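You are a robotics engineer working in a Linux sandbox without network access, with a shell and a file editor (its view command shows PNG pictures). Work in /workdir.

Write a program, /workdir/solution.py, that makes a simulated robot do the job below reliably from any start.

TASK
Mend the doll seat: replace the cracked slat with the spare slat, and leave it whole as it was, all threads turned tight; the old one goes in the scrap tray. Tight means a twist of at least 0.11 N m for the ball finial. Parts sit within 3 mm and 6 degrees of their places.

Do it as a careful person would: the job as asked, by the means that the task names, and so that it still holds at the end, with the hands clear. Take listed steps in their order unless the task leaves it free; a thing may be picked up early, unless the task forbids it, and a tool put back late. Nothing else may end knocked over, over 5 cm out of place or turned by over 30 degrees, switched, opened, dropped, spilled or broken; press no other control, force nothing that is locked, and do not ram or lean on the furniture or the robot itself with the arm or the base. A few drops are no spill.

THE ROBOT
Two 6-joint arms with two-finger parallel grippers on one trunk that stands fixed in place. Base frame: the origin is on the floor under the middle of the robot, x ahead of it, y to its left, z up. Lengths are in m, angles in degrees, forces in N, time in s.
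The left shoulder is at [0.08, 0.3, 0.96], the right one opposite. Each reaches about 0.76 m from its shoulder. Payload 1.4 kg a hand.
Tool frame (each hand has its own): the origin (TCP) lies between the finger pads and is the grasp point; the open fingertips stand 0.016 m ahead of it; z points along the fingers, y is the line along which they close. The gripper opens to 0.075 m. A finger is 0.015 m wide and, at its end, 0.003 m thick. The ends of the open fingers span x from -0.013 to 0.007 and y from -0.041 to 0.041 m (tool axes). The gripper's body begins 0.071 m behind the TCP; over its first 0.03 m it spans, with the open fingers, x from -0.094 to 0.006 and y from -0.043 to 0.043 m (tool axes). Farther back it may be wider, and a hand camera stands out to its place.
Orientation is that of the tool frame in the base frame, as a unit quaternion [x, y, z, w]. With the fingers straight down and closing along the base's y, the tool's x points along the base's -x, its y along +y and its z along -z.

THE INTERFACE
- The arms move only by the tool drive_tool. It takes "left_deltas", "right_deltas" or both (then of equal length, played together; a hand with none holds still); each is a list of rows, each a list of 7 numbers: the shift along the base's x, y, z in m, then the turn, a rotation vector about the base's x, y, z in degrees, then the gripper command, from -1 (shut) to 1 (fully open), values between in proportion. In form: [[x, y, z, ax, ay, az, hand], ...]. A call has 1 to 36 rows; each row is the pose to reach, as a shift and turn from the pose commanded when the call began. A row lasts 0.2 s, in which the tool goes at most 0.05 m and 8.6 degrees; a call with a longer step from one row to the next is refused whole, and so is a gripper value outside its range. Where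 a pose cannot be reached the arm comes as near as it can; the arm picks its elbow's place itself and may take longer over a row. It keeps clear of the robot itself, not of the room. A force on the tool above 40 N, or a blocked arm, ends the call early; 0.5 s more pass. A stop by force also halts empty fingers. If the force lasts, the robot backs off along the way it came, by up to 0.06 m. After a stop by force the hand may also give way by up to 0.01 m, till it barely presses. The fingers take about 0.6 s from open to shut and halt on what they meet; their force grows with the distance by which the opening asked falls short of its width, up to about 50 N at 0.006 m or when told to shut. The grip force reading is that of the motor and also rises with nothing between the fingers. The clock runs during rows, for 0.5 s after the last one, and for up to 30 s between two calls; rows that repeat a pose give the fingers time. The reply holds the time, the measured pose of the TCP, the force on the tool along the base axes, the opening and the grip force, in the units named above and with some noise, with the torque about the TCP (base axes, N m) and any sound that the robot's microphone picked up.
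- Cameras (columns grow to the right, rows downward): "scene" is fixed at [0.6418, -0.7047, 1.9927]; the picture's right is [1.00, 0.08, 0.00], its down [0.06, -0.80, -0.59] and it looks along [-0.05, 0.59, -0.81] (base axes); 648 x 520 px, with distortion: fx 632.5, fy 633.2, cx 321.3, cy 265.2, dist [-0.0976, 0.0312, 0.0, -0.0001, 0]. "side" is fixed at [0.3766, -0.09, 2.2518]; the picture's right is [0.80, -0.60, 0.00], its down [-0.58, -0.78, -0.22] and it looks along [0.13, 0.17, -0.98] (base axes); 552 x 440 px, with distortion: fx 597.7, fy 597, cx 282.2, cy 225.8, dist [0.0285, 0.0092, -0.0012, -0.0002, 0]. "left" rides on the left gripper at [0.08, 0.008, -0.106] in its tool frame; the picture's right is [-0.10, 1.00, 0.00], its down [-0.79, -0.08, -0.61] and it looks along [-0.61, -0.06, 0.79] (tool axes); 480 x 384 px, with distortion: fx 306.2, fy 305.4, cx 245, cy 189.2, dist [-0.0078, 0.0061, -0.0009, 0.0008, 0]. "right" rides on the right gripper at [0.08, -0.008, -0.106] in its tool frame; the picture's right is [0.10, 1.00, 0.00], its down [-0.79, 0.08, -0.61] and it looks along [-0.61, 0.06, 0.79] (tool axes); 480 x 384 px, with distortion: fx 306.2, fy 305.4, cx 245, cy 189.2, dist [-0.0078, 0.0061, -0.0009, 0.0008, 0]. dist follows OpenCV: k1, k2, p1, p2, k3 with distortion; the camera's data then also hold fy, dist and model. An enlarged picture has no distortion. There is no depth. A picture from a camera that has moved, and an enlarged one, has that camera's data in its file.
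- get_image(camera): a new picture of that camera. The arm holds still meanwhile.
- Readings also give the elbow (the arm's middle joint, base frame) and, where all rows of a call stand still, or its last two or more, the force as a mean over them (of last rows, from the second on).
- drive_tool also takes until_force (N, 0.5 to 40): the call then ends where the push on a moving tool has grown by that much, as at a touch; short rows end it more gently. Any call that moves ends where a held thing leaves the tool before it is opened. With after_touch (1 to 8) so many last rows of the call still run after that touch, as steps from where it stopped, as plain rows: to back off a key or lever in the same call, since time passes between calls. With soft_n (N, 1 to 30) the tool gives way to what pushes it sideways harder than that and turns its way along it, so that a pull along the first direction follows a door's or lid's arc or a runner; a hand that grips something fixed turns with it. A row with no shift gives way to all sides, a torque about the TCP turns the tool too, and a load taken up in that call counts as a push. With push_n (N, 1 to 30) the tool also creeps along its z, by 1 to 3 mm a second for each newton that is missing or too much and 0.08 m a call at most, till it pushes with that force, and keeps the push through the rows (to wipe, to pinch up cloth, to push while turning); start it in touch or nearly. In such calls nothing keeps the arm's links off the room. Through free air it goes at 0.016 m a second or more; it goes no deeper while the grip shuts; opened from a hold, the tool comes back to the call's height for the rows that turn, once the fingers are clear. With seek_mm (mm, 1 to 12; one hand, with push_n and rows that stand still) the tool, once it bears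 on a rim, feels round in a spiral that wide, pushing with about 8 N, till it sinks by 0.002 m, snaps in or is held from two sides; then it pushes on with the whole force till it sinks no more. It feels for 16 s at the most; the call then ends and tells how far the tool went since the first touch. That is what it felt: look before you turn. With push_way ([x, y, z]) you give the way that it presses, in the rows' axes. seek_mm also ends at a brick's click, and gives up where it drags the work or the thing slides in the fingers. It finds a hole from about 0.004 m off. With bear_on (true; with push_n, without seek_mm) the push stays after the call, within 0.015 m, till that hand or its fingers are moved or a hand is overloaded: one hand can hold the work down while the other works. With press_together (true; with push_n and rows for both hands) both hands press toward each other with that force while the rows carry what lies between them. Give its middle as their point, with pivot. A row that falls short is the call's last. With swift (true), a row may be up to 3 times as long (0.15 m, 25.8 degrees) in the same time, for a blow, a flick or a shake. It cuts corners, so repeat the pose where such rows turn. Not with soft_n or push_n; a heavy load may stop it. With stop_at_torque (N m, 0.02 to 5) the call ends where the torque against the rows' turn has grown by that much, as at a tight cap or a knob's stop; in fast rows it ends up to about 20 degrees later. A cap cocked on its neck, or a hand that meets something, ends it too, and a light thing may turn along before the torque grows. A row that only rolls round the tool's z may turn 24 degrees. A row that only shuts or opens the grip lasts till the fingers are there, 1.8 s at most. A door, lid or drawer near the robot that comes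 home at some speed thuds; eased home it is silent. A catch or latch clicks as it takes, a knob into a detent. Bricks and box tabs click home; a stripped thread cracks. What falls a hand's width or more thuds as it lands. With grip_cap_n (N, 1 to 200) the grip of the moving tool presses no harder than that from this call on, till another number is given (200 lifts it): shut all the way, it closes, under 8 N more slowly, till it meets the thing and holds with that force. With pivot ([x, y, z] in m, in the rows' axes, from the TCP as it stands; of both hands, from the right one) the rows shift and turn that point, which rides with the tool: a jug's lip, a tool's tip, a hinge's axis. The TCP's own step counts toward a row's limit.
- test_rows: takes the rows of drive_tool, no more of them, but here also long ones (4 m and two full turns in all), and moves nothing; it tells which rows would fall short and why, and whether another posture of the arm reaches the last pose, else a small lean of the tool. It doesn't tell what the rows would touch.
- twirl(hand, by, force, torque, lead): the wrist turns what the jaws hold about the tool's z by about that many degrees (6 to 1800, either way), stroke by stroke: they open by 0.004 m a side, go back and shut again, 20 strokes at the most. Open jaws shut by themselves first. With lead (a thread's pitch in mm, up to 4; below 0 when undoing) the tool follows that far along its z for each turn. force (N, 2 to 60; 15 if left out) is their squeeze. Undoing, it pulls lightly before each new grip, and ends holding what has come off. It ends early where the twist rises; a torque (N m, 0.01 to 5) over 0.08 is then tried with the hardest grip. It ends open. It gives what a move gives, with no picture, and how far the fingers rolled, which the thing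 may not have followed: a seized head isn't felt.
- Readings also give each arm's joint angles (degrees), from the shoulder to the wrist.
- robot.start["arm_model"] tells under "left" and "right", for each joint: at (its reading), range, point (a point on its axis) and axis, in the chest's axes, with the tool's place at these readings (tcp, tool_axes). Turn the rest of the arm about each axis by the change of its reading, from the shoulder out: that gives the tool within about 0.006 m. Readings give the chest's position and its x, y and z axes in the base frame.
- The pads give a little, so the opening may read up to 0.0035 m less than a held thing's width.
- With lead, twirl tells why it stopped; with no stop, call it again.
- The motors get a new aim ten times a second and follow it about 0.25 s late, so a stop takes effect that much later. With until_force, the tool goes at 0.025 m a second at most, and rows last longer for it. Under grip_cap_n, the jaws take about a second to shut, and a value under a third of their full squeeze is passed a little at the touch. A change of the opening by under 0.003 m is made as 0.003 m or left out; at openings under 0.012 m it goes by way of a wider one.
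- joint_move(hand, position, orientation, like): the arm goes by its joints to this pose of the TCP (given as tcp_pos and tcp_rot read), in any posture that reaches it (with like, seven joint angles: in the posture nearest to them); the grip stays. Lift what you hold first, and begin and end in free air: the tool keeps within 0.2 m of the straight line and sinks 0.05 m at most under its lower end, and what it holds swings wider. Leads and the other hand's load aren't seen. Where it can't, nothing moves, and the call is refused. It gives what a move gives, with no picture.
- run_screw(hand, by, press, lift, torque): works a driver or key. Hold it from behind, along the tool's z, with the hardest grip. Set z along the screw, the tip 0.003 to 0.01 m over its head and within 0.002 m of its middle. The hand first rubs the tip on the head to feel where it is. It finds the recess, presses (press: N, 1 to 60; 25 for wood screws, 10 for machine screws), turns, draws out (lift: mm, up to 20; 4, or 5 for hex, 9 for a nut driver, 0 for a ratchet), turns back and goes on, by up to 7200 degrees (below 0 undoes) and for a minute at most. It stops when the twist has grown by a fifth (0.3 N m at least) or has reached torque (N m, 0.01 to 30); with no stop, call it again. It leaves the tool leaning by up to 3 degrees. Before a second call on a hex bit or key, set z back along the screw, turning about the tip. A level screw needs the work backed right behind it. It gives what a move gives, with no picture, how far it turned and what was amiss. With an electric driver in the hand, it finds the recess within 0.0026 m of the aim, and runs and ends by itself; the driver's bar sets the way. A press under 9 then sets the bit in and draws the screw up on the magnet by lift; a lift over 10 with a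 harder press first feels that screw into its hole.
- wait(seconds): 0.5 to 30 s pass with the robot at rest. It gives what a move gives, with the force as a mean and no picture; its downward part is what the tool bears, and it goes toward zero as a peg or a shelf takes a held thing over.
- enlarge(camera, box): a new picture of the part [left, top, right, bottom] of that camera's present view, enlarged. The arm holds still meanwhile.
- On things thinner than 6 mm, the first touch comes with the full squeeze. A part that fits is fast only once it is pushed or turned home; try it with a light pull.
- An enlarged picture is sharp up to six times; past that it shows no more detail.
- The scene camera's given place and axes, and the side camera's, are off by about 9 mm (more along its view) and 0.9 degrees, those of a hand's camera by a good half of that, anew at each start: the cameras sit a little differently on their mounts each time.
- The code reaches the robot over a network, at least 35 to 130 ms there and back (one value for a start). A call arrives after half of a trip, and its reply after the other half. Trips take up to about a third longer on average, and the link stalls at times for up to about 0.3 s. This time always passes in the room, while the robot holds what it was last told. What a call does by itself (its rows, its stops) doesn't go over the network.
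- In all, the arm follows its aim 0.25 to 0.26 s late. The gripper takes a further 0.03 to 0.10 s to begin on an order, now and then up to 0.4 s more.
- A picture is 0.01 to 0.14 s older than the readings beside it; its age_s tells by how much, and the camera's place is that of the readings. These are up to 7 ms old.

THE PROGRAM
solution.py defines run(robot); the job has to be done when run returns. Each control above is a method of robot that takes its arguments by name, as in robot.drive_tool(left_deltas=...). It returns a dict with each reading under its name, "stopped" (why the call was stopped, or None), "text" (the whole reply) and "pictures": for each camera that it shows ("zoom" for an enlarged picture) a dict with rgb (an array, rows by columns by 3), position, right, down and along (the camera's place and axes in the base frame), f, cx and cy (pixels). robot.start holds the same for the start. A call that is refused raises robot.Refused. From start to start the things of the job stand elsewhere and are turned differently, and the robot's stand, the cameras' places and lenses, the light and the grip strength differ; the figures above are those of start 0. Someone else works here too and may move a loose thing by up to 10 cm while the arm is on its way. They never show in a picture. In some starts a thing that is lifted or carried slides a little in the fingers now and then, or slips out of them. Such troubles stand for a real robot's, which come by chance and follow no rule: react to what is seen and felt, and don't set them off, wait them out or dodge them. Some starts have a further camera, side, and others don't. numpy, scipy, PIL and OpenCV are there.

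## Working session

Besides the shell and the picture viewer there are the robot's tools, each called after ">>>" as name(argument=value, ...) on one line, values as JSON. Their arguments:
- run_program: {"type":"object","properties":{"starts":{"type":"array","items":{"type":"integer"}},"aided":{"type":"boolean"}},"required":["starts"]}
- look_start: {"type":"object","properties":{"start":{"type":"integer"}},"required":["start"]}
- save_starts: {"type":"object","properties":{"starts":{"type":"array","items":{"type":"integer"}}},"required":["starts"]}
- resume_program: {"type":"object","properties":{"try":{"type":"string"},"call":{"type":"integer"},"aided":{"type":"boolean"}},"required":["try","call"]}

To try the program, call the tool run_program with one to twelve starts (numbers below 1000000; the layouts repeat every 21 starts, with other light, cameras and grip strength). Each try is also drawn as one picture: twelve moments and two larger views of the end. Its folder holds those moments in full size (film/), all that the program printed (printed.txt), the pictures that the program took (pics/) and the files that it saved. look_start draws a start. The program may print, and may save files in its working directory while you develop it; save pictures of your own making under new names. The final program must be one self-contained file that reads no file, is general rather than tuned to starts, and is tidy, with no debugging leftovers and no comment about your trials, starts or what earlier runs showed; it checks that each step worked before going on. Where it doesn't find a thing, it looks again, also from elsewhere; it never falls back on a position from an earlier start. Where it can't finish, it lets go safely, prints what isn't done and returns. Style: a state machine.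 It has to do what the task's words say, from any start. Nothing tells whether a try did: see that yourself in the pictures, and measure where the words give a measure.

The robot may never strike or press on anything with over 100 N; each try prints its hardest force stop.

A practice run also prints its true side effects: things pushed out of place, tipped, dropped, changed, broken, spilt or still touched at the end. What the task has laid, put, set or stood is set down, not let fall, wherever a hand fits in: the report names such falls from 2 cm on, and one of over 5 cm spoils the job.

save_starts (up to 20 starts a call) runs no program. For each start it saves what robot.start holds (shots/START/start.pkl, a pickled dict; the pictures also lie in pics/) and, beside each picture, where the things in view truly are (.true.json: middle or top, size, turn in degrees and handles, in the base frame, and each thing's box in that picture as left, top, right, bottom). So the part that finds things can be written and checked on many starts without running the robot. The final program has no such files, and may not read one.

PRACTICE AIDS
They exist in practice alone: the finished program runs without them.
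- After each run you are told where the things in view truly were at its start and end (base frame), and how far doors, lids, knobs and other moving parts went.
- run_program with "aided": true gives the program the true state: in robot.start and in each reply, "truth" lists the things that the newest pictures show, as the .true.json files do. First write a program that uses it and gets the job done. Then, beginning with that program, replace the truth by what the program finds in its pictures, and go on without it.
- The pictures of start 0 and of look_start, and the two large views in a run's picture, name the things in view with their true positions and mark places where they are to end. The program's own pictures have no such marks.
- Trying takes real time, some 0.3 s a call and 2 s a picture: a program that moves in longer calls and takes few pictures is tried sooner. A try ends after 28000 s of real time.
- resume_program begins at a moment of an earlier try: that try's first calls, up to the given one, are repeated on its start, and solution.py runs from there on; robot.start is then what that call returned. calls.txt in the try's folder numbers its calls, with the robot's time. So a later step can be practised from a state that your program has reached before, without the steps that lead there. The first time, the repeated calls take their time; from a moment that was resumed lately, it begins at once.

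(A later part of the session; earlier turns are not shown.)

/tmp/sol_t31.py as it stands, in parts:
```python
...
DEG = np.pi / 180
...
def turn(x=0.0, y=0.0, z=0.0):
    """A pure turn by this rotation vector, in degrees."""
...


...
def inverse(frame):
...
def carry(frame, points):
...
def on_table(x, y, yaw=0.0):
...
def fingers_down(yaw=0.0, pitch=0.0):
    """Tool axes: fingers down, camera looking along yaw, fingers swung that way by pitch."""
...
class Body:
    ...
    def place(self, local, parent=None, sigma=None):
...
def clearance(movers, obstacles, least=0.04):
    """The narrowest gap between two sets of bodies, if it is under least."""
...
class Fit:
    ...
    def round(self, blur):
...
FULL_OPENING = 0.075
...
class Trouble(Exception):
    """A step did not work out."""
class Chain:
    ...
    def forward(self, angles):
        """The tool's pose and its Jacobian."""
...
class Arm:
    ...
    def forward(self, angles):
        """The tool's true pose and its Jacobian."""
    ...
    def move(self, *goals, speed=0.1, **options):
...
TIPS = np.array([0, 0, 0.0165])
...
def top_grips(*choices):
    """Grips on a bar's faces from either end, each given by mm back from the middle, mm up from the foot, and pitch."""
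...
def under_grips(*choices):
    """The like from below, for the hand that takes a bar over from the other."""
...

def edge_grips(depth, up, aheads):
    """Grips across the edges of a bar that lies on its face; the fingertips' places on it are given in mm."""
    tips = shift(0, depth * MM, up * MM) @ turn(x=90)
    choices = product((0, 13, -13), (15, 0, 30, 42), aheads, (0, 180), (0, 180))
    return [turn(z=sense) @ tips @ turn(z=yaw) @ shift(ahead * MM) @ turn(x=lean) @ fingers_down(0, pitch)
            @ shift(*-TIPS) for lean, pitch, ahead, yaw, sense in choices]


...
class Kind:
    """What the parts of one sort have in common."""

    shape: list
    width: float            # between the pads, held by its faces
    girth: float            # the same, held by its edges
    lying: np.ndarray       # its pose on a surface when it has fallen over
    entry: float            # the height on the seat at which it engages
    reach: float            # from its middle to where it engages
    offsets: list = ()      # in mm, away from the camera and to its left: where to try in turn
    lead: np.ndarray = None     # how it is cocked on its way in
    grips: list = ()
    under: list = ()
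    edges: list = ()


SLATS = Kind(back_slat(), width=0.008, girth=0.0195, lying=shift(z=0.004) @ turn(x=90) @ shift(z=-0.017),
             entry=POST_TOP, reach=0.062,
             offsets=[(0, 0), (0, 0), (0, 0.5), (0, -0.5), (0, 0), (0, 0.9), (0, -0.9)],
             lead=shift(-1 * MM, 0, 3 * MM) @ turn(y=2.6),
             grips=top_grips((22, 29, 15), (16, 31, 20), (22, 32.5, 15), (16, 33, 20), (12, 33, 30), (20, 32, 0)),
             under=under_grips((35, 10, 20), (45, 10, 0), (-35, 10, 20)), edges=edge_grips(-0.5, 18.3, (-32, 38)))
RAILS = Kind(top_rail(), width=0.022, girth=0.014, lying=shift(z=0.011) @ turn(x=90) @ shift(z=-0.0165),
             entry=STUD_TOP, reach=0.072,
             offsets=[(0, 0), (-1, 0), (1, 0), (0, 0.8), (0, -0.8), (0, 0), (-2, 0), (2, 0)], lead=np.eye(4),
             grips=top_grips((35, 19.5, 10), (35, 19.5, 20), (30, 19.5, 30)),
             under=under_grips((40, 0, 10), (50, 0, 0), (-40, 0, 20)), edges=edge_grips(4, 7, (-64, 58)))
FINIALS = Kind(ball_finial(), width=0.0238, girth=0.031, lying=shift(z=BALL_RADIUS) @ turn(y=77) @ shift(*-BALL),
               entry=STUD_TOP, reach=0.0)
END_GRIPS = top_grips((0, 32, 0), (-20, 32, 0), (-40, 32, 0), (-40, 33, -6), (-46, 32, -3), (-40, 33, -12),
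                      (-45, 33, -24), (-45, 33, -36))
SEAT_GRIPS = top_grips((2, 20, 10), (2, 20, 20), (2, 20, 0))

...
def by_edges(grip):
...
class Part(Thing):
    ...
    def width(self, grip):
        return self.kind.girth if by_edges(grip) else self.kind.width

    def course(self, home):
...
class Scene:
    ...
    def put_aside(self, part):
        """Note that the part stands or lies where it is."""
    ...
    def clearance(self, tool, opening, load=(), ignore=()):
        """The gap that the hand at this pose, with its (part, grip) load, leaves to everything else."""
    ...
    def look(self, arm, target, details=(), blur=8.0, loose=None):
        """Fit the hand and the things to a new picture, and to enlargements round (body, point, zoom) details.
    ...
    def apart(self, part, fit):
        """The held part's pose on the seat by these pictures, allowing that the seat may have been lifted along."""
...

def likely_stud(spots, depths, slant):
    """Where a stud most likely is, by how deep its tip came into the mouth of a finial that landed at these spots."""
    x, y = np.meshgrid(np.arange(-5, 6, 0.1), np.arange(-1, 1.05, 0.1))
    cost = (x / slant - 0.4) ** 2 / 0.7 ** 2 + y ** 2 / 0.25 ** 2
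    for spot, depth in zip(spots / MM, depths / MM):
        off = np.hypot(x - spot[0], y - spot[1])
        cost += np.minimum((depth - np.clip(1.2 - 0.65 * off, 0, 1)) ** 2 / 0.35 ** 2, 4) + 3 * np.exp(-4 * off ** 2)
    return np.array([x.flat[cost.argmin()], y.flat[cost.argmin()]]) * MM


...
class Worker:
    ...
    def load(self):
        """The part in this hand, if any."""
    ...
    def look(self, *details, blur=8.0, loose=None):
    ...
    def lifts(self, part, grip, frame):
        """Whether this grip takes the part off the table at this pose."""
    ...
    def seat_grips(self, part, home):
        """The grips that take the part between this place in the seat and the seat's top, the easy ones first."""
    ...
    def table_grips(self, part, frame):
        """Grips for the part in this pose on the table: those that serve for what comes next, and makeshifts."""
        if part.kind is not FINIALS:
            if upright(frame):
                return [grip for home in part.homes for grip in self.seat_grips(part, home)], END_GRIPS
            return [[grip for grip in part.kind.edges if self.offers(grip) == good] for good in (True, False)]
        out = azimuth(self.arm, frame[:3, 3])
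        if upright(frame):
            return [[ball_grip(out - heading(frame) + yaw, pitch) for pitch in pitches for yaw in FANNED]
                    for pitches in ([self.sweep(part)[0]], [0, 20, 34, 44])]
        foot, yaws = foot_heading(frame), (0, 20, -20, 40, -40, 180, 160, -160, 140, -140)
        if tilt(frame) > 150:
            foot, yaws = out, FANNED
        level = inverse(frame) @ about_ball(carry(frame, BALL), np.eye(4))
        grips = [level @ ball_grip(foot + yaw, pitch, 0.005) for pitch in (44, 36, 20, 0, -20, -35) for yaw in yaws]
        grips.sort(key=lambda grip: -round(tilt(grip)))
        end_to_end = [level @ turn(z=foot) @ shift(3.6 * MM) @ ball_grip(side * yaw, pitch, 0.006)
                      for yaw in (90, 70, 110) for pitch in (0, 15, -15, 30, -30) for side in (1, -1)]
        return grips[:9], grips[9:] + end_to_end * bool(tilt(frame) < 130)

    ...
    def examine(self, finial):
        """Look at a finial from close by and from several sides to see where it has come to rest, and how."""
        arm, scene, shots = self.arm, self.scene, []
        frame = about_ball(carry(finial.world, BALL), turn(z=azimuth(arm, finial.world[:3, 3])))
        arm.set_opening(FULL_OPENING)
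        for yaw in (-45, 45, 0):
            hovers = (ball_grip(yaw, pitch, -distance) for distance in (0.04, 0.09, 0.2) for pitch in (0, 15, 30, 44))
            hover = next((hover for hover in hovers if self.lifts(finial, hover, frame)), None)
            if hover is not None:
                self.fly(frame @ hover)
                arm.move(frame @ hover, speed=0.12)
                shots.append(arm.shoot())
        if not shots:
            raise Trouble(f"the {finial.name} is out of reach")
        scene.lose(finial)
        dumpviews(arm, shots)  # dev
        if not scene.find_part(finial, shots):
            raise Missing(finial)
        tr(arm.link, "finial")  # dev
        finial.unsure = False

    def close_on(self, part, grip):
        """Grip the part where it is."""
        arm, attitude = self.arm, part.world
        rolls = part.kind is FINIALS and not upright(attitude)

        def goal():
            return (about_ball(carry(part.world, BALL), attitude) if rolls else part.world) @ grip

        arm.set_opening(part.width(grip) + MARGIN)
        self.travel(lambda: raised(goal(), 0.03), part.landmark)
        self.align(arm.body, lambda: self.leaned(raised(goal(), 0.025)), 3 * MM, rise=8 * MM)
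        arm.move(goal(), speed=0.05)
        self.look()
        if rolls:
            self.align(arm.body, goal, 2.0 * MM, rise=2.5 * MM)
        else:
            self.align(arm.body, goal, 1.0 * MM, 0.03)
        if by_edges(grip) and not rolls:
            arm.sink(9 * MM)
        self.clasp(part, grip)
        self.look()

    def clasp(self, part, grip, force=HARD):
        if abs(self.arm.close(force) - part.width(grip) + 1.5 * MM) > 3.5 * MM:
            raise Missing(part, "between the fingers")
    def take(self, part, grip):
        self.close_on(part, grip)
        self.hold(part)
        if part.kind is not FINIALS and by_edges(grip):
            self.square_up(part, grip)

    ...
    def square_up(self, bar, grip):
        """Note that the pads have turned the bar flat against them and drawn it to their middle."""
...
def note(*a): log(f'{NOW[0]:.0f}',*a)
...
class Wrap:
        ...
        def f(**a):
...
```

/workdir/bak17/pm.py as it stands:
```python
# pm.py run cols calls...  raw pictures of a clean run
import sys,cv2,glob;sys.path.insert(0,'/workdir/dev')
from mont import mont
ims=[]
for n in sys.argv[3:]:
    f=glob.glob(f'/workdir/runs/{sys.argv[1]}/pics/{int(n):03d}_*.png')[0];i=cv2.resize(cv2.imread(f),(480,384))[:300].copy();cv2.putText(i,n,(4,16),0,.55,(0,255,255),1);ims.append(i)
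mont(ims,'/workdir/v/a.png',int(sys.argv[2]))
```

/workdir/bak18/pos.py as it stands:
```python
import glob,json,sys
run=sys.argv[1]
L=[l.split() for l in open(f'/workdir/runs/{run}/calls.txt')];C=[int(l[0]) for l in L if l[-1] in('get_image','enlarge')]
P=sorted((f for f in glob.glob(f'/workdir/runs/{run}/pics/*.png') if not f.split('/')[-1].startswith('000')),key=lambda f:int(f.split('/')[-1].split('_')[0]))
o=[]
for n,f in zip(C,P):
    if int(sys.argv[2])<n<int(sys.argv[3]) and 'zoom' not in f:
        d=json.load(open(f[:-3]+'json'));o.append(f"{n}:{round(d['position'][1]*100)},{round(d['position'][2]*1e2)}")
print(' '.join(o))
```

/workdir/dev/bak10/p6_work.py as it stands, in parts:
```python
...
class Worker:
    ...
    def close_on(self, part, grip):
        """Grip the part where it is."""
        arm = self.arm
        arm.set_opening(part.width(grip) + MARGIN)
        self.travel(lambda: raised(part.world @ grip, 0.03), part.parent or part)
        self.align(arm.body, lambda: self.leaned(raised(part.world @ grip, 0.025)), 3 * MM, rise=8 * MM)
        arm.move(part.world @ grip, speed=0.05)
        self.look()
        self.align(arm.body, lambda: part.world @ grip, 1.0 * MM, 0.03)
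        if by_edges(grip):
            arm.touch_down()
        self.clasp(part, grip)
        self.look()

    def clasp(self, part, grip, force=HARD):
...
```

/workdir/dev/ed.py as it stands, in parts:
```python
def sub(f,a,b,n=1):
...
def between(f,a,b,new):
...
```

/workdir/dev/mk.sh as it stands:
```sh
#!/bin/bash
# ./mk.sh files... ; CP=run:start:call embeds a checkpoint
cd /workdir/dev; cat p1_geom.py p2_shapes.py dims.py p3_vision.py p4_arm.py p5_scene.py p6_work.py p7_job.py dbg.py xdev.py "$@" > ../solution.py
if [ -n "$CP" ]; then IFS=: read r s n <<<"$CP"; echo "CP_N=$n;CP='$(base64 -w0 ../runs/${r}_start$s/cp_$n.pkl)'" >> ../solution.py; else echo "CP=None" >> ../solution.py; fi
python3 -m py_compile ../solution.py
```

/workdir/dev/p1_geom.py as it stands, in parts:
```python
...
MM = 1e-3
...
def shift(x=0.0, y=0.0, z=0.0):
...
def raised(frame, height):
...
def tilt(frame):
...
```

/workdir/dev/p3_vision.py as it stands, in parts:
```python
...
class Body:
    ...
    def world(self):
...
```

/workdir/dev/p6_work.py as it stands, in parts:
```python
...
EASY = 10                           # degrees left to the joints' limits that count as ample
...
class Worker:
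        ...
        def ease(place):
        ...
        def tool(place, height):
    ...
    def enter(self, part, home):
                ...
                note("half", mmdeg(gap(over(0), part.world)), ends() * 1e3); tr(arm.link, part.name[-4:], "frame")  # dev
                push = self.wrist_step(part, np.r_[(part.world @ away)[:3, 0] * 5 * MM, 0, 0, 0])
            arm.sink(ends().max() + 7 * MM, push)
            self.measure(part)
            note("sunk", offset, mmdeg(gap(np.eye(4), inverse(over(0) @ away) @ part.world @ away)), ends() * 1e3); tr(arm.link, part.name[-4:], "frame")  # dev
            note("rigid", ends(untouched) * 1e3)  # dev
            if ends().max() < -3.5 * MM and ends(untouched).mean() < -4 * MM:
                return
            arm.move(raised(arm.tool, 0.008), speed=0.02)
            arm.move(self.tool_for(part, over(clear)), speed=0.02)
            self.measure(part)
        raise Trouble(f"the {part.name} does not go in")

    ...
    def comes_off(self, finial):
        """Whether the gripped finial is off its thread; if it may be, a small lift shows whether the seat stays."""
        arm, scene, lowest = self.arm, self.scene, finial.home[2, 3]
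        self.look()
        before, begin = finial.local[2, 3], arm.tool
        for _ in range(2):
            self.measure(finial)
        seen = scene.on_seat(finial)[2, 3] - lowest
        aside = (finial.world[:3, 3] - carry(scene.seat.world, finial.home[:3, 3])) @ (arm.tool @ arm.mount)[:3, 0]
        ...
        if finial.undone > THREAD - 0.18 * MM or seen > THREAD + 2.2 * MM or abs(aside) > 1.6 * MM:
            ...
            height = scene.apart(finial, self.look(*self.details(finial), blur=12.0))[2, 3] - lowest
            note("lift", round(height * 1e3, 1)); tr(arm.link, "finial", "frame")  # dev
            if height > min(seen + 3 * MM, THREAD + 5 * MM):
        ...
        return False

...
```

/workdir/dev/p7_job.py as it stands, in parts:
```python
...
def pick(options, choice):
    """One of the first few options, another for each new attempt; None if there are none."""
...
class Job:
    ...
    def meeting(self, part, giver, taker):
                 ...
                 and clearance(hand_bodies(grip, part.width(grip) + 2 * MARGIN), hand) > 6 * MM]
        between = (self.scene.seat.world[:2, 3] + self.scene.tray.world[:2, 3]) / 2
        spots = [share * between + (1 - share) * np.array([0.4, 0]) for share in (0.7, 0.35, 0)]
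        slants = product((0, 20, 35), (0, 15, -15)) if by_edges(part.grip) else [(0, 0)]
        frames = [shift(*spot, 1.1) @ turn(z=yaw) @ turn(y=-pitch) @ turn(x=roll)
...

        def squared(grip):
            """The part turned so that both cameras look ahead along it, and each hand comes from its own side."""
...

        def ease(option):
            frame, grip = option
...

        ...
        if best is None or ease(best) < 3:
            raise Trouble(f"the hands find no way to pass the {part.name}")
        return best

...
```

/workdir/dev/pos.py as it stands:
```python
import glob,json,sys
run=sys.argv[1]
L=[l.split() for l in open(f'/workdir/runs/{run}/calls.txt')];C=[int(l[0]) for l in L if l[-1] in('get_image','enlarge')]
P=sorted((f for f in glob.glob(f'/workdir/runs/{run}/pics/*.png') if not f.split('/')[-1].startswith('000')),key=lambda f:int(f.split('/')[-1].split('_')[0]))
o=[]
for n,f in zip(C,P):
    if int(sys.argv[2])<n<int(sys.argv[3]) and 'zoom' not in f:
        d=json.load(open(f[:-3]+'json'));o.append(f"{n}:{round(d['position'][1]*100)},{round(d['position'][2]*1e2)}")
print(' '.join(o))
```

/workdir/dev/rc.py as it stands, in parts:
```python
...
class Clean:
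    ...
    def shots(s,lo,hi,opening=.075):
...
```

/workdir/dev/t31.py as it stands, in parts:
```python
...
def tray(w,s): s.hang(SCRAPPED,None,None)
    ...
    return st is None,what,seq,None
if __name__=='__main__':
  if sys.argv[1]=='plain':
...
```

```bash
cd /workdir/dev; python3 pos.py 076_start109 1420 2010 | tr ' ' '\n' | awk -F: '{split($2,a,","); if (a[2]!=p) printf "%s ", $0; p=a[2]}'; echo; python3 pos.py 076_start102 1230 1300;  sed -n '1232,1262p' ../runs/076_start102/calls.txt | awk '{printf "%s:%s:%s ",$1,$2,substr($4,1,5)}'; python3 pm.py 076_start102 4 1167-1169 1186 1195 1253-1270
```

```text
1429:4,97 1463:4,98 1467:5,102 1469:5,99 1473:5,98 1477:5,97 1525:4,96 1566:6,95 1588:6,98 1591:6,101 1593:6,97 1597:6,96 1599:6,97 1611:6,96 1638:7,99 1645:7,98 1650:9,101 1660:9,100 1665:9,101 1670:9,100 1768:10,103 1773:35,106 1775:35,88 1777:35,87 1779:36,84 1797:36,87 1801:9,109 1803:9,105 1816:9,104 1863:23,103 1870:8,104 1981:23,105 1985:15,107 1987:16,102 1989:16,99 1996:16,100 2003:14,102 2006:34,103 
1231:-28,110 1253:32,87 1258:18,95 1263:24,90 1269:35,99 1271:35,79 1273:35,75 1275:35,75 1277:35,78 1283:46,109 1285:47,90 1286:47,90 1289:47,89 1294:47,88 1297:47,91
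1232:1868.9:drive 1233:1869.7:joint 1234:1900.6:drive 1235:1900.7:test_ 1236:1905.5:drive 1237:1906.3:joint 1238:1909.1:drive 1239:1909.9:joint 1240:1910.9:drive 1241:1913.1:drive 1242:1918.7:drive 1243:1919.4:joint 1244:1920.6:drive 1245:1922.8:drive 1246:1924.5:drive 1247:1925.2:joint 1248:1926.2:drive 1249:1926.3:test_ 1250:1931.1:drive 1251:1931.8:joint 1252:1934.8:drive 1253:1934.9:get_i 1254:1935.1:test_ 1255:1941.0:drive 1256:1941.7:joint 1257:1944.1:drive 1258:1944.2:get_i 1259:1944.3:test_ 1260:1948.2:drive 1261:1948.9:joint 1262:1951.7:drive 476 476
```

View /workdir/v/a.png

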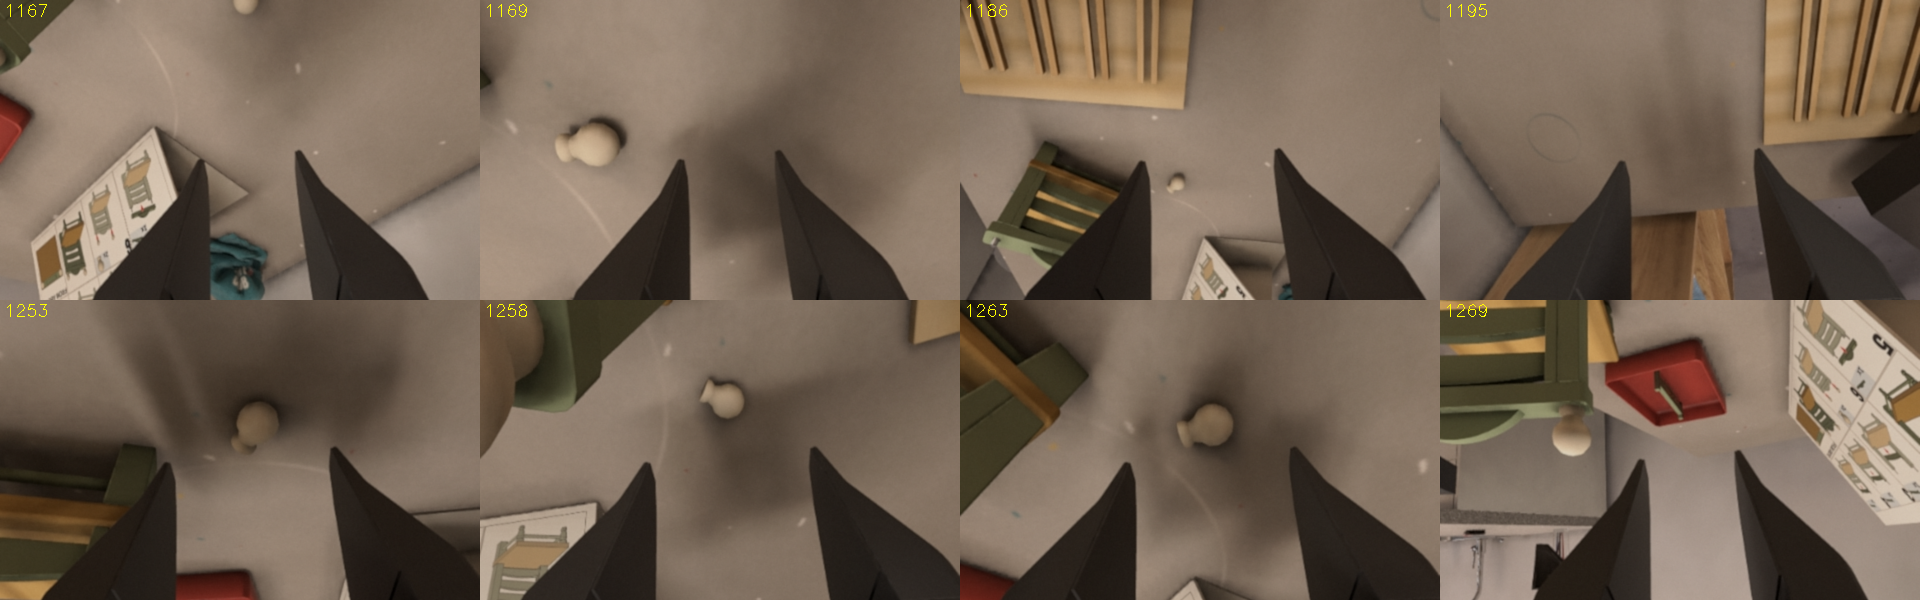

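```bash
cd /workdir/dev; python3 pos.py 076_start109 1110 1345; python3 pm.py 076_start109 4 1123 1134 1138 1161 1173 1179 1182 1191 1198 1202-1204 1208
```

```text
1111:15,103 1114:35,103 1115:35,103 1121:48,101 1123:48,81 1125:49,81 1132:49,81 1134:49,78 1136:49,78 1138:49,79 1145:49,79 1152:49,79 1157:49,79 1159:49,79 1161:49,82 1167:48,102 1169:48,81 1170:48,81 1173:49,80 1179:49,79 1182:49,82 1187:48,102 1189:48,81 1191:48,78 1198:48,79 1200:48,79 1202:48,81 1206:5,102 1208:5,99 1209:5,99 1212:5,98 1214:5,99 1216:5,98 1220:5,97 1237:5,97 1253:5,97 1267:5,97 1283:4,97 1297:4,97 1314:4,97 1330:4,98 1334:5,102 1336:5,98 1337:5,98 1340:5,98 1342:4,98 1344:5,98
586 586
```

View /workdir/v/a.png

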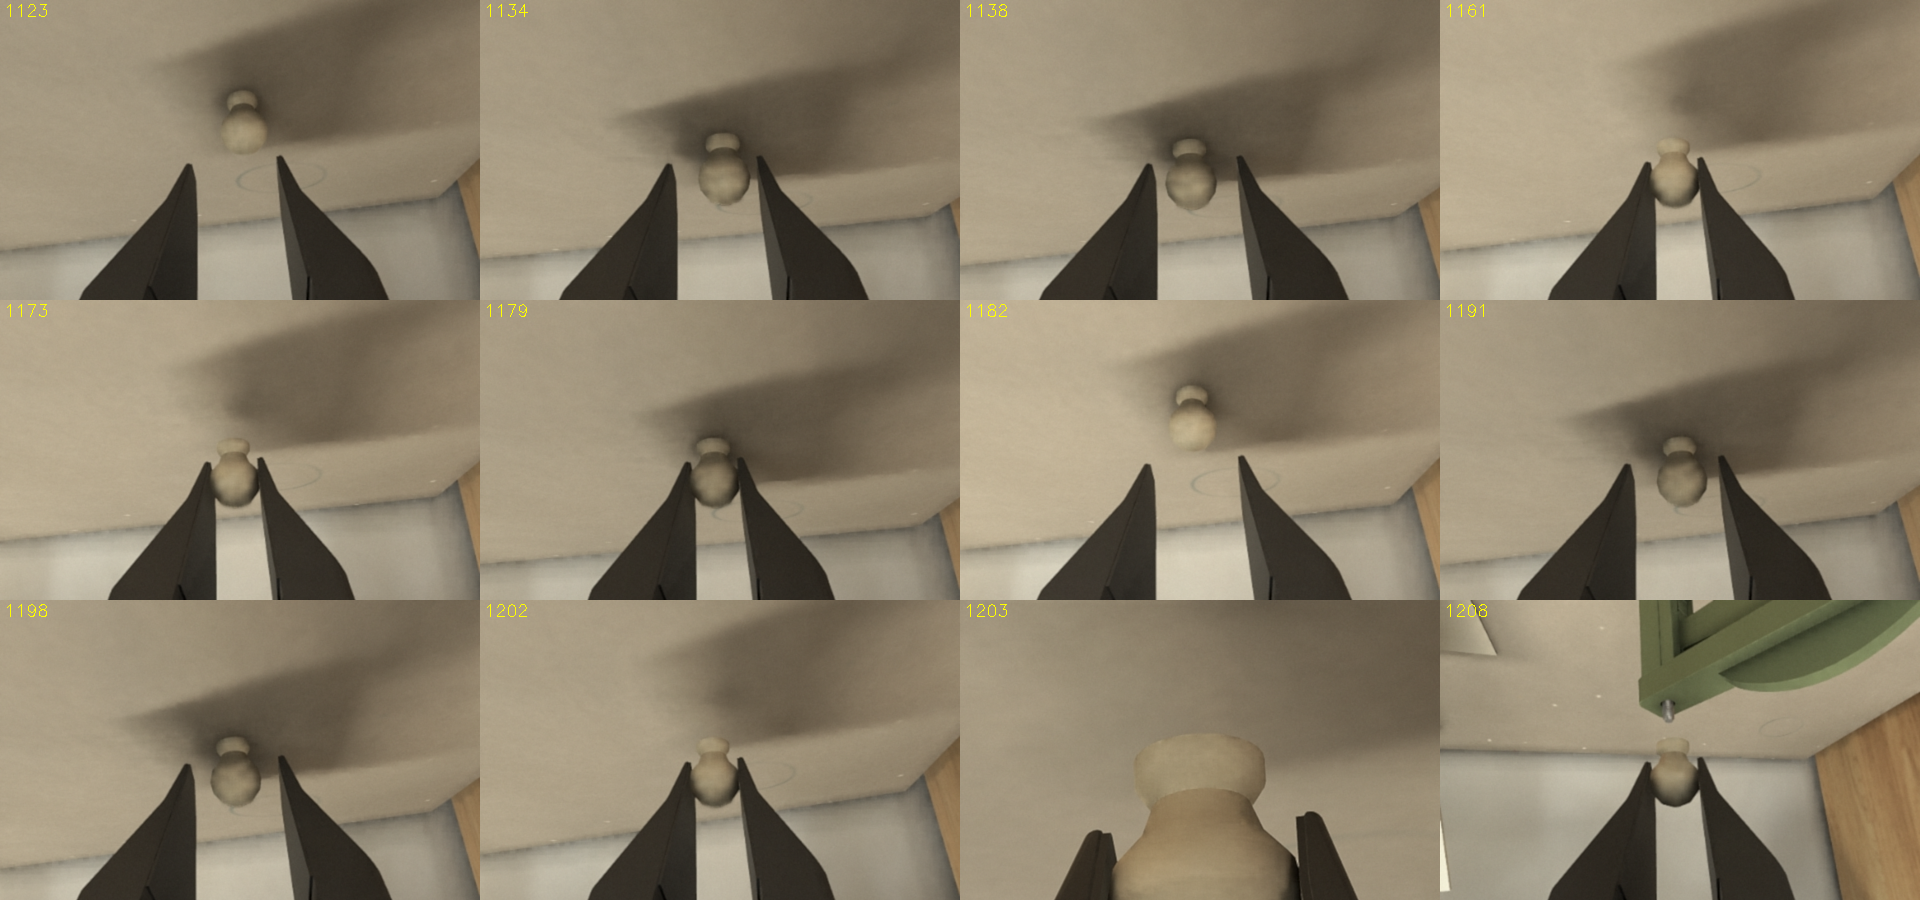

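```bash
cd /workdir/dev; python3 pos.py 076_start109 1334 1650;  python3 pm.py 076_start109 4 1210 1221 1238 1254 1268 1284 1298 1315; cat > t84.py <<'E'
import glob,json,sys,numpy as np
run='/workdir/runs/'+sys.argv[1]
L=[l.split() for l in open(f'{run}/calls.txt')];C=[int(l[0]) for l in L if l[-1] in('get_image','enlarge')]
K={int(l[0]):l[-1] for l in L}
P=sorted((f for f in glob.glob(f'{run}/pics/*.png') if not f.split('/')[-1].startswith('000')),key=lambda f:int(f.split('/')[-1].split('_')[0]))
F=dict(zip(C,P))
for n in C:
    if int(sys.argv[2])<n<int(sys.argv[3]) and K.get(n+1)=='enlarge' and K[n]=='get_image':
        d=json.load(open(F[n][:-3]+'json'));R=np.c_[d['right'],d['down'],d['along']]
        M=np.array([[-.1,1,0],[-.79,-.08,-.61],[-.61,-.06,.79]]);a=np.array(d['along'])*[1,1,0];a/=np.linalg.norm(a)
        p=np.array(d['position'])+R@(M@(np.array([0,0,.025])-[.08,.008,-.106]))
        if 'p0' not in globals(): p0=p;A=np.array([a,np.cross([0,0,1],a),[0,0,1]])
        print(n,(A@(p-p0)*1e3).round(1),end='; ')
E
python3 t84.py 076_start109 1215 1650
```

```text
1336:5,98 1337:5,98 1340:5,98 1342:4,98 1344:5,98 1351:5,98 1355:5,97 1369:5,97 1386:5,97 1402:4,97 1414:4,97 1429:4,97 1446:4,97 1463:4,98 1467:5,102 1469:5,99 1470:5,99 1473:5,98 1477:5,97 1491:5,97 1509:4,97 1525:4,96 1538:5,96 1550:5,96 1566:6,95 1585:6,95 1588:6,98 1591:6,101 1593:6,97 1594:6,97 1597:6,96 1599:6,97 1606:6,97 1611:6,96 1627:6,96 1631:32,96 1632:32,96 1634:32,96 1638:7,99 1645:7,98
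586 586
1220 [0. 0. 0.]; 1237 [ 2.7 -4.6  1.9]; 1253 [-3.9 -0.3  0.2]; 1267 [-3.3  0.5  0.2]; 1283 [-4.5 -2.3  0.3]; 1297 [-2.2 -3.1  1.1]; 1314 [-4.1 -0.6  0.1]; 1330 [-2.9 -7.3 10.7]; 1337 [ 0.   1.3 12.7]; 1355 [-0.9  2.   0.8]; 1369 [-2.1 -0.9  1.5]; 1386 [-2.4 -2.2  0.6]; 1402 [-3.9 -1.5  0.5]; 1414 [-2.8 -3.   0.4]; 1429 [-2.6 -6.8  2.1]; 1446 [-5.1  0.1  0.1]; 1463 [-2.  -4.5  9.7]; 1470 [ 0.2  0.1 16.2]; 1477 [ 1.5 -1.1 -2. ]; 1491 [  7.4 -10.5   5.8]; 1509 [-9.4 -4.7 -8.1]; 1525 [-5.3 -3.1 -8.3]; 1538 [ 1.2 -0.9 -8.4]; 1550 [13.5  2.   0.5]; 1566 [15.3  6.1 -0.8]; 1585 [16.9  4.9  0.9]; 1594 [19.3  7.3 13.5]; 1611 [16.3  8.3  1.7]; 1627 [16.1  5.2 -1.3]; 1632 [2.2 0.4 3.3]; 1634 [2.5 0.3 3.3]; 
```

View /workdir/v/a.png

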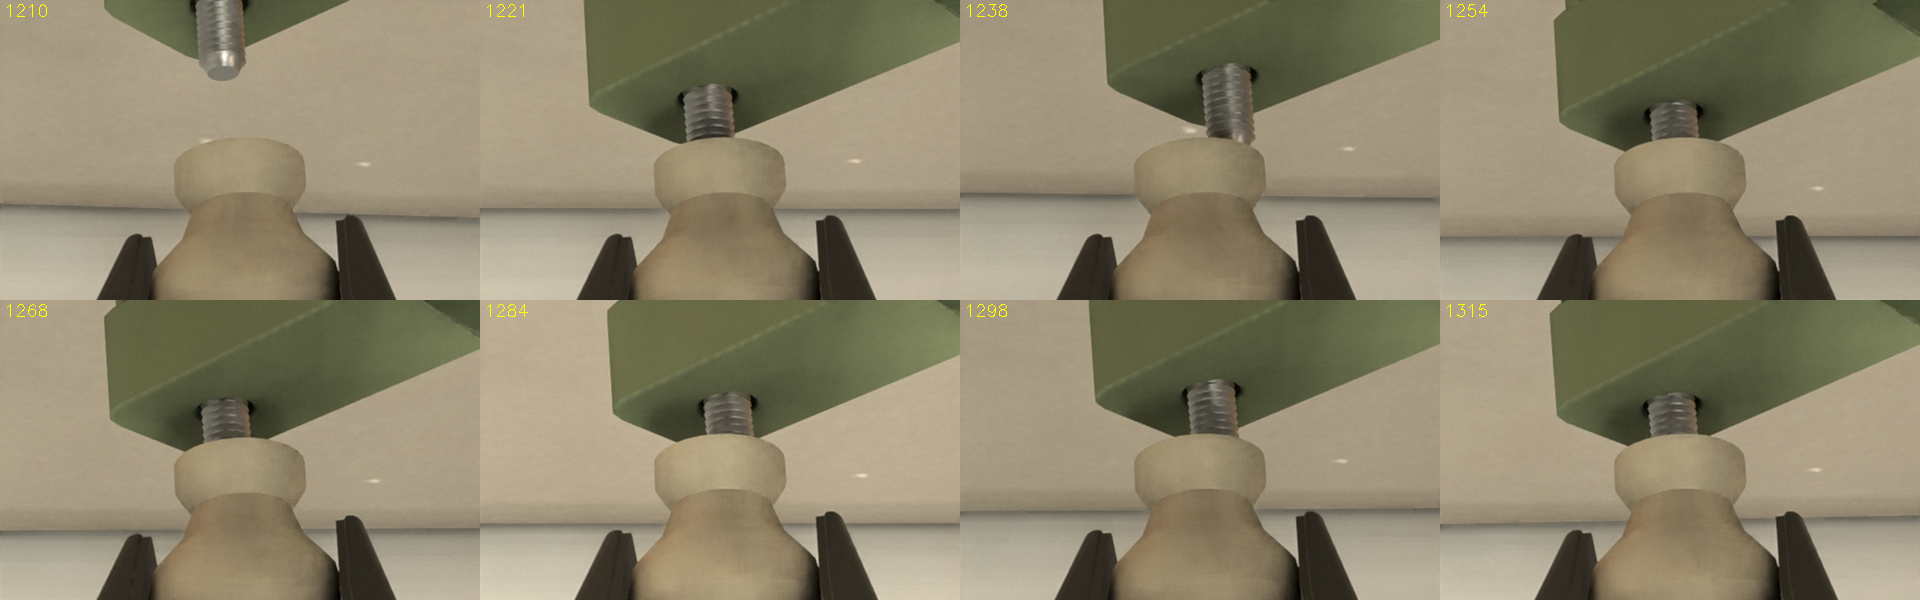

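```bash
cd /workdir/dev; cat > t85.py <<'E'
exec(open('rc.py').read())
np.set_printoptions(precision=2,suppress=True,linewidth=200)
for run,lo,hi in (('076_start109',1211,1530),('076_start101',900,1300)):
    c=Clean(run);last=None;print(run)
    K={int(l.split()[0]):l.split()[-1] for l in open(f'/workdir/runs/{run}/calls.txt')}
    for n,f in zip(c.C,c.P):
        if lo<n<hi and 'zoom' not in f:
            s=c.shots(n,n)[0];T=s.arm.chain.forward(s.angles)[0]
            if last is not None and K[n+1]=='enlarge' and n-last[0]>8 and np.abs(s.angles-last[1]).max()<.2: print(n,n-last[0],(s.angles-last[1])/DEG,(s.angles/DEG).round() if n in(1237,) or run[-1]=='1' else '')
            last=n,s.angles
E
python3 t85.py
```

```text
076_start109
1237 17 [-0.1   0.76 -1.58  0.16  0.44 -0.09] [ 25.  44.  55.  76. 127.  88.]
1253 16 [ 0.02 -0.23  0.15  1.08 -1.91  0.04] 
1267 14 [ 0.07 -0.07  0.22 -0.02  0.41 -0.05] 
1283 16 [ 0.21  0.52 -0.87  0.19  0.07  0.12] 
1297 14 [-0.01  0.56 -0.97  0.54  0.69 -0.07] 
1314 17 [ 0.05  0.09 -0.06  0.63 -0.37 -0.11] 
1330 16 [ 0.06 -0.63 -1.09 -0.43  0.32  0.04] 
1369 14 [ 0.11 -0.03 -0.14 -0.43 -0.18  0.07] 
1386 17 [-0.17  0.41 -0.66  0.22 -0.56 -0.04] 
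1402 16 [ 0.16 -0.13  0.22  0.08 -0.04  0.13] 
1414 12 [ 0.02  0.58 -0.87  0.35  0.36 -0.03] 
1429 15 [ 0.08  0.71 -1.55  0.44  0.12  0.05] 
1446 17 [-0.11 -0.09  0.26  1.36 -0.84 -0.07] 
1463 17 [ 0.08 -0.57 -0.79 -0.31  1.03 -0.05] 
1491 14 [ 0.03  1.03 -2.88  0.14  1.68 -0.21] 
1509 18 [ 0.08  1.4  -1.02  2.54 -4.96  0.32] 
1525 16 [0.16 0.3  0.01 0.24 1.75 0.09] 
076_start101
910 9 [-0.14  0.19 -0.09 -0.26 -0.2  -0.72] [ -4.  32.  76.  65.  80. -66.]
919 9 [-0.11 -0.08  0.03  0.08 -0.29  0.2 ] [ -4.  32.  76.  65.  79. -66.]
928 9 [-0.02  0.05 -0.15  0.31  0.17 -0.19] [ -4.  32.  76.  65.  79. -66.]
937 9 [ 0.04 -0.06 -0.   -0.05 -0.01 -0.11] [ -4.  32.  76.  65.  79. -66.]
954 9 [-0.03 -0.04  0.03 -0.03  0.15 -0.09] [ -4.  32.  76.  65.  79. -66.]
963 9 [-0.05  0.06 -0.11  0.04 -0.26 -0.01] [ -4.  32.  76.  65.  79. -66.]
988 9 [ 0.03 -0.02 -0.04 -0.12  0.02 -0.05] [ -4.  32.  75.  65.  79. -66.]
997 9 [ 0.01  0.16 -0.05 -0.01 -0.12  0.2 ] [ -4.  32.  75.  65.  79. -66.]
1006 9 [ 0.04 -0.02  0.02  0.4   0.06 -0.27] [ -4.  32.  75.  65.  79. -66.]
1015 9 [-0.09 -0.04  0.07 -0.27 -0.03  0.11] [ -4.  32.  75.  65.  79. -66.]
1127 9 [ 0.01 -0.27  0.01 -0.35 -0.31 -0.18] [ -5.  31.  75.  67.  82. -68.]
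1136 9 [ 0.13 -0.2  -0.04  0.12 -0.16  0.13] [ -4.  31.  75.  67.  82. -67.]
1145 9 [ 0.02  0.01 -0.08 -0.06  0.09  0.01] [ -4.  31.  75.  67.  82. -67.]
1240 17 [ 0.06 -0.35  1.06  0.26 -0.72  0.05] [  5.  44.  52.  80. 100.  80.]
1258 18 [ 0.07  1.07 -1.94 -0.83 -0.01  0.04] [  5.  45.  50.  79. 100.  80.]
1275 17 [-0.01  0.53 -0.9   1.33  0.18 -0.06] [  5.  46.  49.  81. 101.  80.]
1292 17 [-0.16 -0.53  0.89  0.13  0.11 -0.  ] [  5.  45.  50.  81. 101.  80.]
```

```bash
cd /workdir/dev; cat ed.py; cat > /tmp/edit1.py <<'E'
import sys;sys.path.insert(0,'/workdir/dev')
from ed import *
# test lift
sub('p6_work.py','''            arm.move(raised(arm.tool, 0.008), speed=0.02)
            height = scene.apart(''','''            for step in (0.008, 0.009, 0.011):      # friction may swallow most of so small a step
                if arm.tool[2, 3] < begin[2, 3] + 5.5 * MM:
                    arm.move(raised(begin, arm.tool[2, 3] - begin[2, 3] + step), speed=0.02)
            height = scene.apart(''')
sub('p6_work.py','note("lift", round(height * 1e3, 1))','note("lift", round(height * 1e3, 1), "hand", round((arm.tool - begin)[2, 3] * 1e3, 1))')
# meeting
sub('p7_job.py','''        between = (self.scene.seat.world[:2, 3] + self.scene.tray.world[:2, 3]) / 2
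        spots = [share * between + (1 - share) * np.array([0.4, 0]) for share in (0.7, 0.35, 0)]
''','''        corners = self.scene.seat.world[:2, 3], self.scene.tray.world[:2, 3], (0.4, 0)
        spots = np.array([(0.35, 0.35, 0.3), (0.2, 0.35, 0.45), (0.15, 0.2, 0.65), (0, 0, 1)]) @ corners
''')
between('p7_job.py','        def ease(option):','''            raise Trouble(f"the hands find no way''','''        def ease(option, bend=35):
            frame, grip = option
            tools = (giver.arm, frame @ part.grip), (taker.arm, frame @ grip)
            if min(tilt(tool) for _, tool in tools) < 70:
                return -90.0
            return min(EASY, *(arm.ease(tool @ shift(z=-back), bend) for arm, tool in tools for back in (0, 0.08)))

        options = [(frame @ squared(grip), grip) for grip in grips for frame in frames]
        best = pick((option for option in options if ease(option, 55) >= EASY), 2 * self.attempt)
        best = best or max(options, key=ease, default=None)
        if best is None or ease(best) < 3:
''')
E
python3 /tmp/edit1.py; sed -n '254,292p' p7_job.py; grep -n "def fingers_down" -A5 p1_geom.py; grep -n "def tilt" -A4 p1_geom.py; grep -n "def box" -A10 p3_vision.py
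```

```text
def sub(f,a,b,n=1):
    s=open(f).read(); assert s.count(a)==n,(f,a,s.count(a)); open(f,'w').write(s.replace(a,b))
def between(f,a,b,new):
    s=open(f).read(); assert s.count(a)==1,(f,a,s.count(a)); i=s.index(a); k=s.index(b,i+1) if b else len(s); open(f,'w').write(s[:i]+new+s[k:])
    def meeting(self, part, giver, taker):
        """A pose of the part, over the table if that can be, and a grip on it for the hand that takes it."""
        if taker is self.right:
            edges = [grip @ shift(0.007, 0, 0.011) for grip in part.kind.edges[:16] if taker.offers(grip)]
            grips = part.kind.under + edges + [grip @ turn(y=-12) for grip in edges[:2]]
        else:
            grips = taker.table_grips(part, np.eye(4))[0] + part.kind.grips
        hand = hand_bodies(part.grip, part.width(part.grip) + 2 * MARGIN)
        grips = [grip for grip in grips if grip[0, 0] * part.grip[0, 0] > 0
                 and clearance(hand_bodies(grip, part.width(grip) + 2 * MARGIN), hand) > 6 * MM]
        corners = self.scene.seat.world[:2, 3], self.scene.tray.world[:2, 3], (0.4, 0)
        spots = np.array([(0.35, 0.35, 0.3), (0.2, 0.35, 0.45), (0.15, 0.2, 0.65), (0, 0, 1)]) @ corners
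        slants = product((0, 20, 35), (0, 15, -15)) if by_edges(part.grip) else [(0, 0)]
        frames = [shift(*spot, 1.1) @ turn(z=yaw) @ turn(y=-pitch) @ turn(x=roll)
                  for (pitch, roll), spot, yaw in product(slants, spots, (0, 15, -15))]

        def squared(grip):
            """The part turned so that both cameras look ahead along it, and each hand comes from its own side."""
            sense = turn(z=180 * (grip[0, 0] > 0))
            leftward = (sense @ (grip - part.grip))[:3, 2] * (1 if taker is self.right else -1)
            return turn(x=-np.arctan2(leftward[2], leftward[1]) / DEG) @ sense

        def ease(option, bend=35):
            frame, grip = option
            tools = (giver.arm, frame @ part.grip), (taker.arm, frame @ grip)
            if min(tilt(tool) for _, tool in tools) < 70:
                return -90.0
            return min(EASY, *(arm.ease(tool @ shift(z=-back), bend) for arm, tool in tools for back in (0, 0.08)))

        options = [(frame @ squared(grip), grip) for grip in grips for frame in frames]
        best = pick((option for option in options if ease(option, 55) >= EASY), 2 * self.attempt)
        best = best or max(options, key=ease, default=None)
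        if best is None or ease(best) < 3:
            raise Trouble(f"the hands find no way to pass the {part.name}")
        return best

    def scrap(self, slat):
        """Set the cracked slat down in the tray."""
        self.right.lay_in_tray(slat)
104:def fingers_down(yaw=0.0, pitch=0.0):
105-    """Tool axes: fingers down, camera looking along yaw, fingers swung that way by pitch."""
106-    return turn(z=yaw) @ turn(y=180 - pitch)
107-
108-
109-def spread(x, y, z, about_x, about_y, about_z):
92:def tilt(frame):
93-    return np.arccos(np.clip(frame[2, 2], -1, 1)) / DEG
94-
95-
96-def wrap(degrees, period=360):
103:    def box(self, point, zoom):
104-        """The part of the picture round this point that is to be enlarged."""
105-        half = self.size / 2 / zoom
106-        middle = np.clip(self.project(point), half, self.size - half)
107-        return [*(middle - half), *(middle + half)]
108-
109-    def cast(self, bodies, pixels):
110-        """Distance, material and normal of what these pixels should show."""
111-        rays = self.rays(pixels)
112-        reach, material, normal = np.full(len(rays), np.inf), np.zeros(len(rays), int), np.zeros((len(rays), 3))
113-        for body in list(bodies) + self.screens:
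```

```bash
cd /workdir/dev; cat > /tmp/edit2.py <<'E'
import sys;sys.path.insert(0,'/workdir/dev')
from ed import *
sub('p5_scene.py','''def edge_grips(depth''','''def leaning_grips(up, backs):
    """Grips that lean across a standing bar to reach farther, and tip it as they shut; up is that of the fingertips."""
    choices = product((0, 12, -12, 25, -25), (0, -15, 15), backs, (0, 180))
    return [turn(z=sense) @ shift(-back * MM, 0, up * MM) @ turn(x=lean) @ fingers_down(0, pitch) @ shift(*-TIPS)
            for lean, pitch, back, sense in choices]


def edge_grips(depth''')
sub('p5_scene.py','''    grips: list = ()
''','''    grips: list = ()
    makeshifts: list = ()
''')
sub('p5_scene.py','''             under=under_grips((35, 10, 20)''','''             makeshifts=top_grips((0, 32, 0), (-20, 32, 0), (-40, 32, 0), (-40, 33, -6), (-46, 32, -3), (-40, 33, -12),
                                  (-45, 33, -24), (-45, 33, -36)) + leaning_grips(14, (20, 42, -35)),
             under=under_grips((35, 10, 20)''')
sub('p5_scene.py','''             under=under_grips((40, 0, 10)''','''             makeshifts=leaning_grips(20, (10, -10)) + top_grips((55, 19.5, 0), (-35, 19.5, 0), (-55, 19.5, -15)),
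             under=under_grips((40, 0, 10)''')
between('p5_scene.py','END_GRIPS = top_grips(','SEAT_GRIPS =','')
sub('p6_work.py','''self.seat_grips(part, home)], END_GRIPS''','''self.seat_grips(part, home)], part.kind.makeshifts''')
sub('p5_scene.py','''        return self.kind.girth if by_edges(grip) else self.kind.width
''','''        if by_edges(grip):
            return self.kind.girth
        by_crest = self.kind is RAILS and tilt(grip) > 90 and carry(grip, TIPS)[2] > self.kind.girth
        return SLATS.width if by_crest else self.kind.width
''')
sub('p6_work.py','''        self.clasp(part, grip)
        self.look()

    def clasp(''','''        self.clasp(part, grip)
        if by_edges(grip) or not tips(part, grip):
            self.look()

    def clasp(''')
sub('p6_work.py','''        if part.kind is not FINIALS and by_edges(grip):
            self.square_up(part, grip)''','''        if tips(part, grip):
            self.square_up(part, grip)''')
sub('p6_work.py','''def likely_stud(''','''def tips(part, grip):
    """Whether the pads may tip a bar as they shut on it."""
    return part.kind is not FINIALS and abs(grip[2, 1]) > 0.1


def likely_stud(''')
sub('p6_work.py','''            hover = next((hover for hover in hovers if self.lifts(finial, hover, frame)), None)''','''            hovers = (hover for hover in hovers if scene.clearance(frame @ hover, FULL_OPENING) > 0.015)
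            hover = next((hover for hover in hovers if self.lifts(finial, hover, frame)), None)''')
E
python3 /tmp/edit2.py; ./mk.sh e26.py; cp ../solution.py /tmp/sol_t31.py; cp final.py ../solution.py
cat > t86.py <<'E'
exec(open('t31.py').read().split("if __name__")[0])
j=world(103,0);a=j.left.arm
for k in (SLATS,RAILS):
    for nm,G in (('good',k.grips),('mk',k.makeshifts[:20])):
        o=[]
        for g in G[::2]:
            P=carry(inverse(g@a.mount),[(-k.reach,0,0),(k.reach,0,0)]);o.append(tuple((P[:,1]/P[:,2]).round(2).tolist()))
        print(nm,o)
sc=j.scene;sc.seat.place(on_table(.496,.379,12));p=sc.rail
for f,w in zip(sc.finials,((.337,.404),(.692,.208))): f.place(on_table(*w));sc.put_aside(f)
p.place(on_table(.545,.515,-64));sc.put_aside(p)
for lw in (0,.012):
  sc.leeway=lw
  for i,g in enumerate(RAILS.makeshifts):
    if j.left.lifts(p,g,p.world): print(lw,i,(carry(g,TIPS)*1e3).round(),g[:3,2].round(2),round(a.ease(p.world@g)),p.width(g),round(1e3*sc.clearance(p.world@g,.026,ignore=[p])))
E
python3 t86.py
```

```text
good [(-0.4, 0.13), (-0.46, 0.07), (-0.41, 0.11), (-0.47, 0.06), (-0.49, -0.01), (-0.4, 0.22)]
mk [(-0.57, 0.15), (-0.77, 0.07), (-1.04, -0.01), (-0.96, 0.01), (-1.08, -0.03), (-0.89, 0.03), (-0.8, 0.05), (-0.66, 0.1), (-0.39, 0.22), (-0.24, 0.29)]
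good [(-0.33, 0.25), (-0.32, 0.17), (-0.33, 0.09)]
mk [(-0.57, 0.2), (-0.77, 0.13), (-0.53, 0.29), (-0.7, 0.21), (-0.58, 0.11), (-0.81, 0.06), (-0.57, 0.2), (-0.77, 0.14), (-0.53, 0.3), (-0.7, 0.21)]
0 20 [-10.   0.  20.] [ 0.26  0.2  -0.94] 29 0.008 9
0 22 [10.  0. 20.] [ 0.26  0.2  -0.94] 31 0.008 6
0 27 [-10.   0.  20.] [-0.    0.21 -0.98] 32 0.008 7
0 29 [10. -0. 20.] [ 0.26  0.2  -0.94] 29 0.008 18
0 31 [-10.   0.  20.] [ 0.26  0.2  -0.94] 27 0.008 33
0 44 [-10.   0.  20.] [ 0.26  0.41 -0.88] 29 0.008 22
0 46 [10.  0. 20.] [ 0.26  0.41 -0.88] 31 0.008 6
0 51 [-10.   0.  20.] [-0.    0.42 -0.91] 32 0.008 4
0 53 [10. -0. 20.] [ 0.26  0.41 -0.88] 35 0.008 15
0 55 [-10.   0.  20.] [ 0.26  0.41 -0.88] 38 0.008 29
0.012 12 [-10.   0.  20.] [ 0.    0.21 -0.98] 32 0.008 6
0.012 20 [-10.   0.  20.] [ 0.26  0.2  -0.94] 29 0.008 9
0.012 22 [10.  0. 20.] [ 0.26  0.2  -0.94] 31 0.008 6
0.012 27 [-10.   0.  20.] [-0.    0.21 -0.98] 32 0.008 7
0.012 29 [10. -0. 20.] [ 0.26  0.2  -0.94] 29 0.008 18
0.012 31 [-10.   0.  20.] [ 0.26  0.2  -0.94] 27 0.008 33
0.012 44 [-10.   0.  20.] [ 0.26  0.41 -0.88] 29 0.008 27
0.012 46 [10.  0. 20.] [ 0.26  0.41 -0.88] 31 0.008 9
0.012 51 [-10.   0.  20.] [-0.    0.42 -0.91] 32 0.008 4
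0.012 53 [10. -0. 20.] [ 0.26  0.41 -0.88] 35 0.008 15
0.012 55 [-10.   0.  20.] [ 0.26  0.41 -0.88] 38 0.008 29
```

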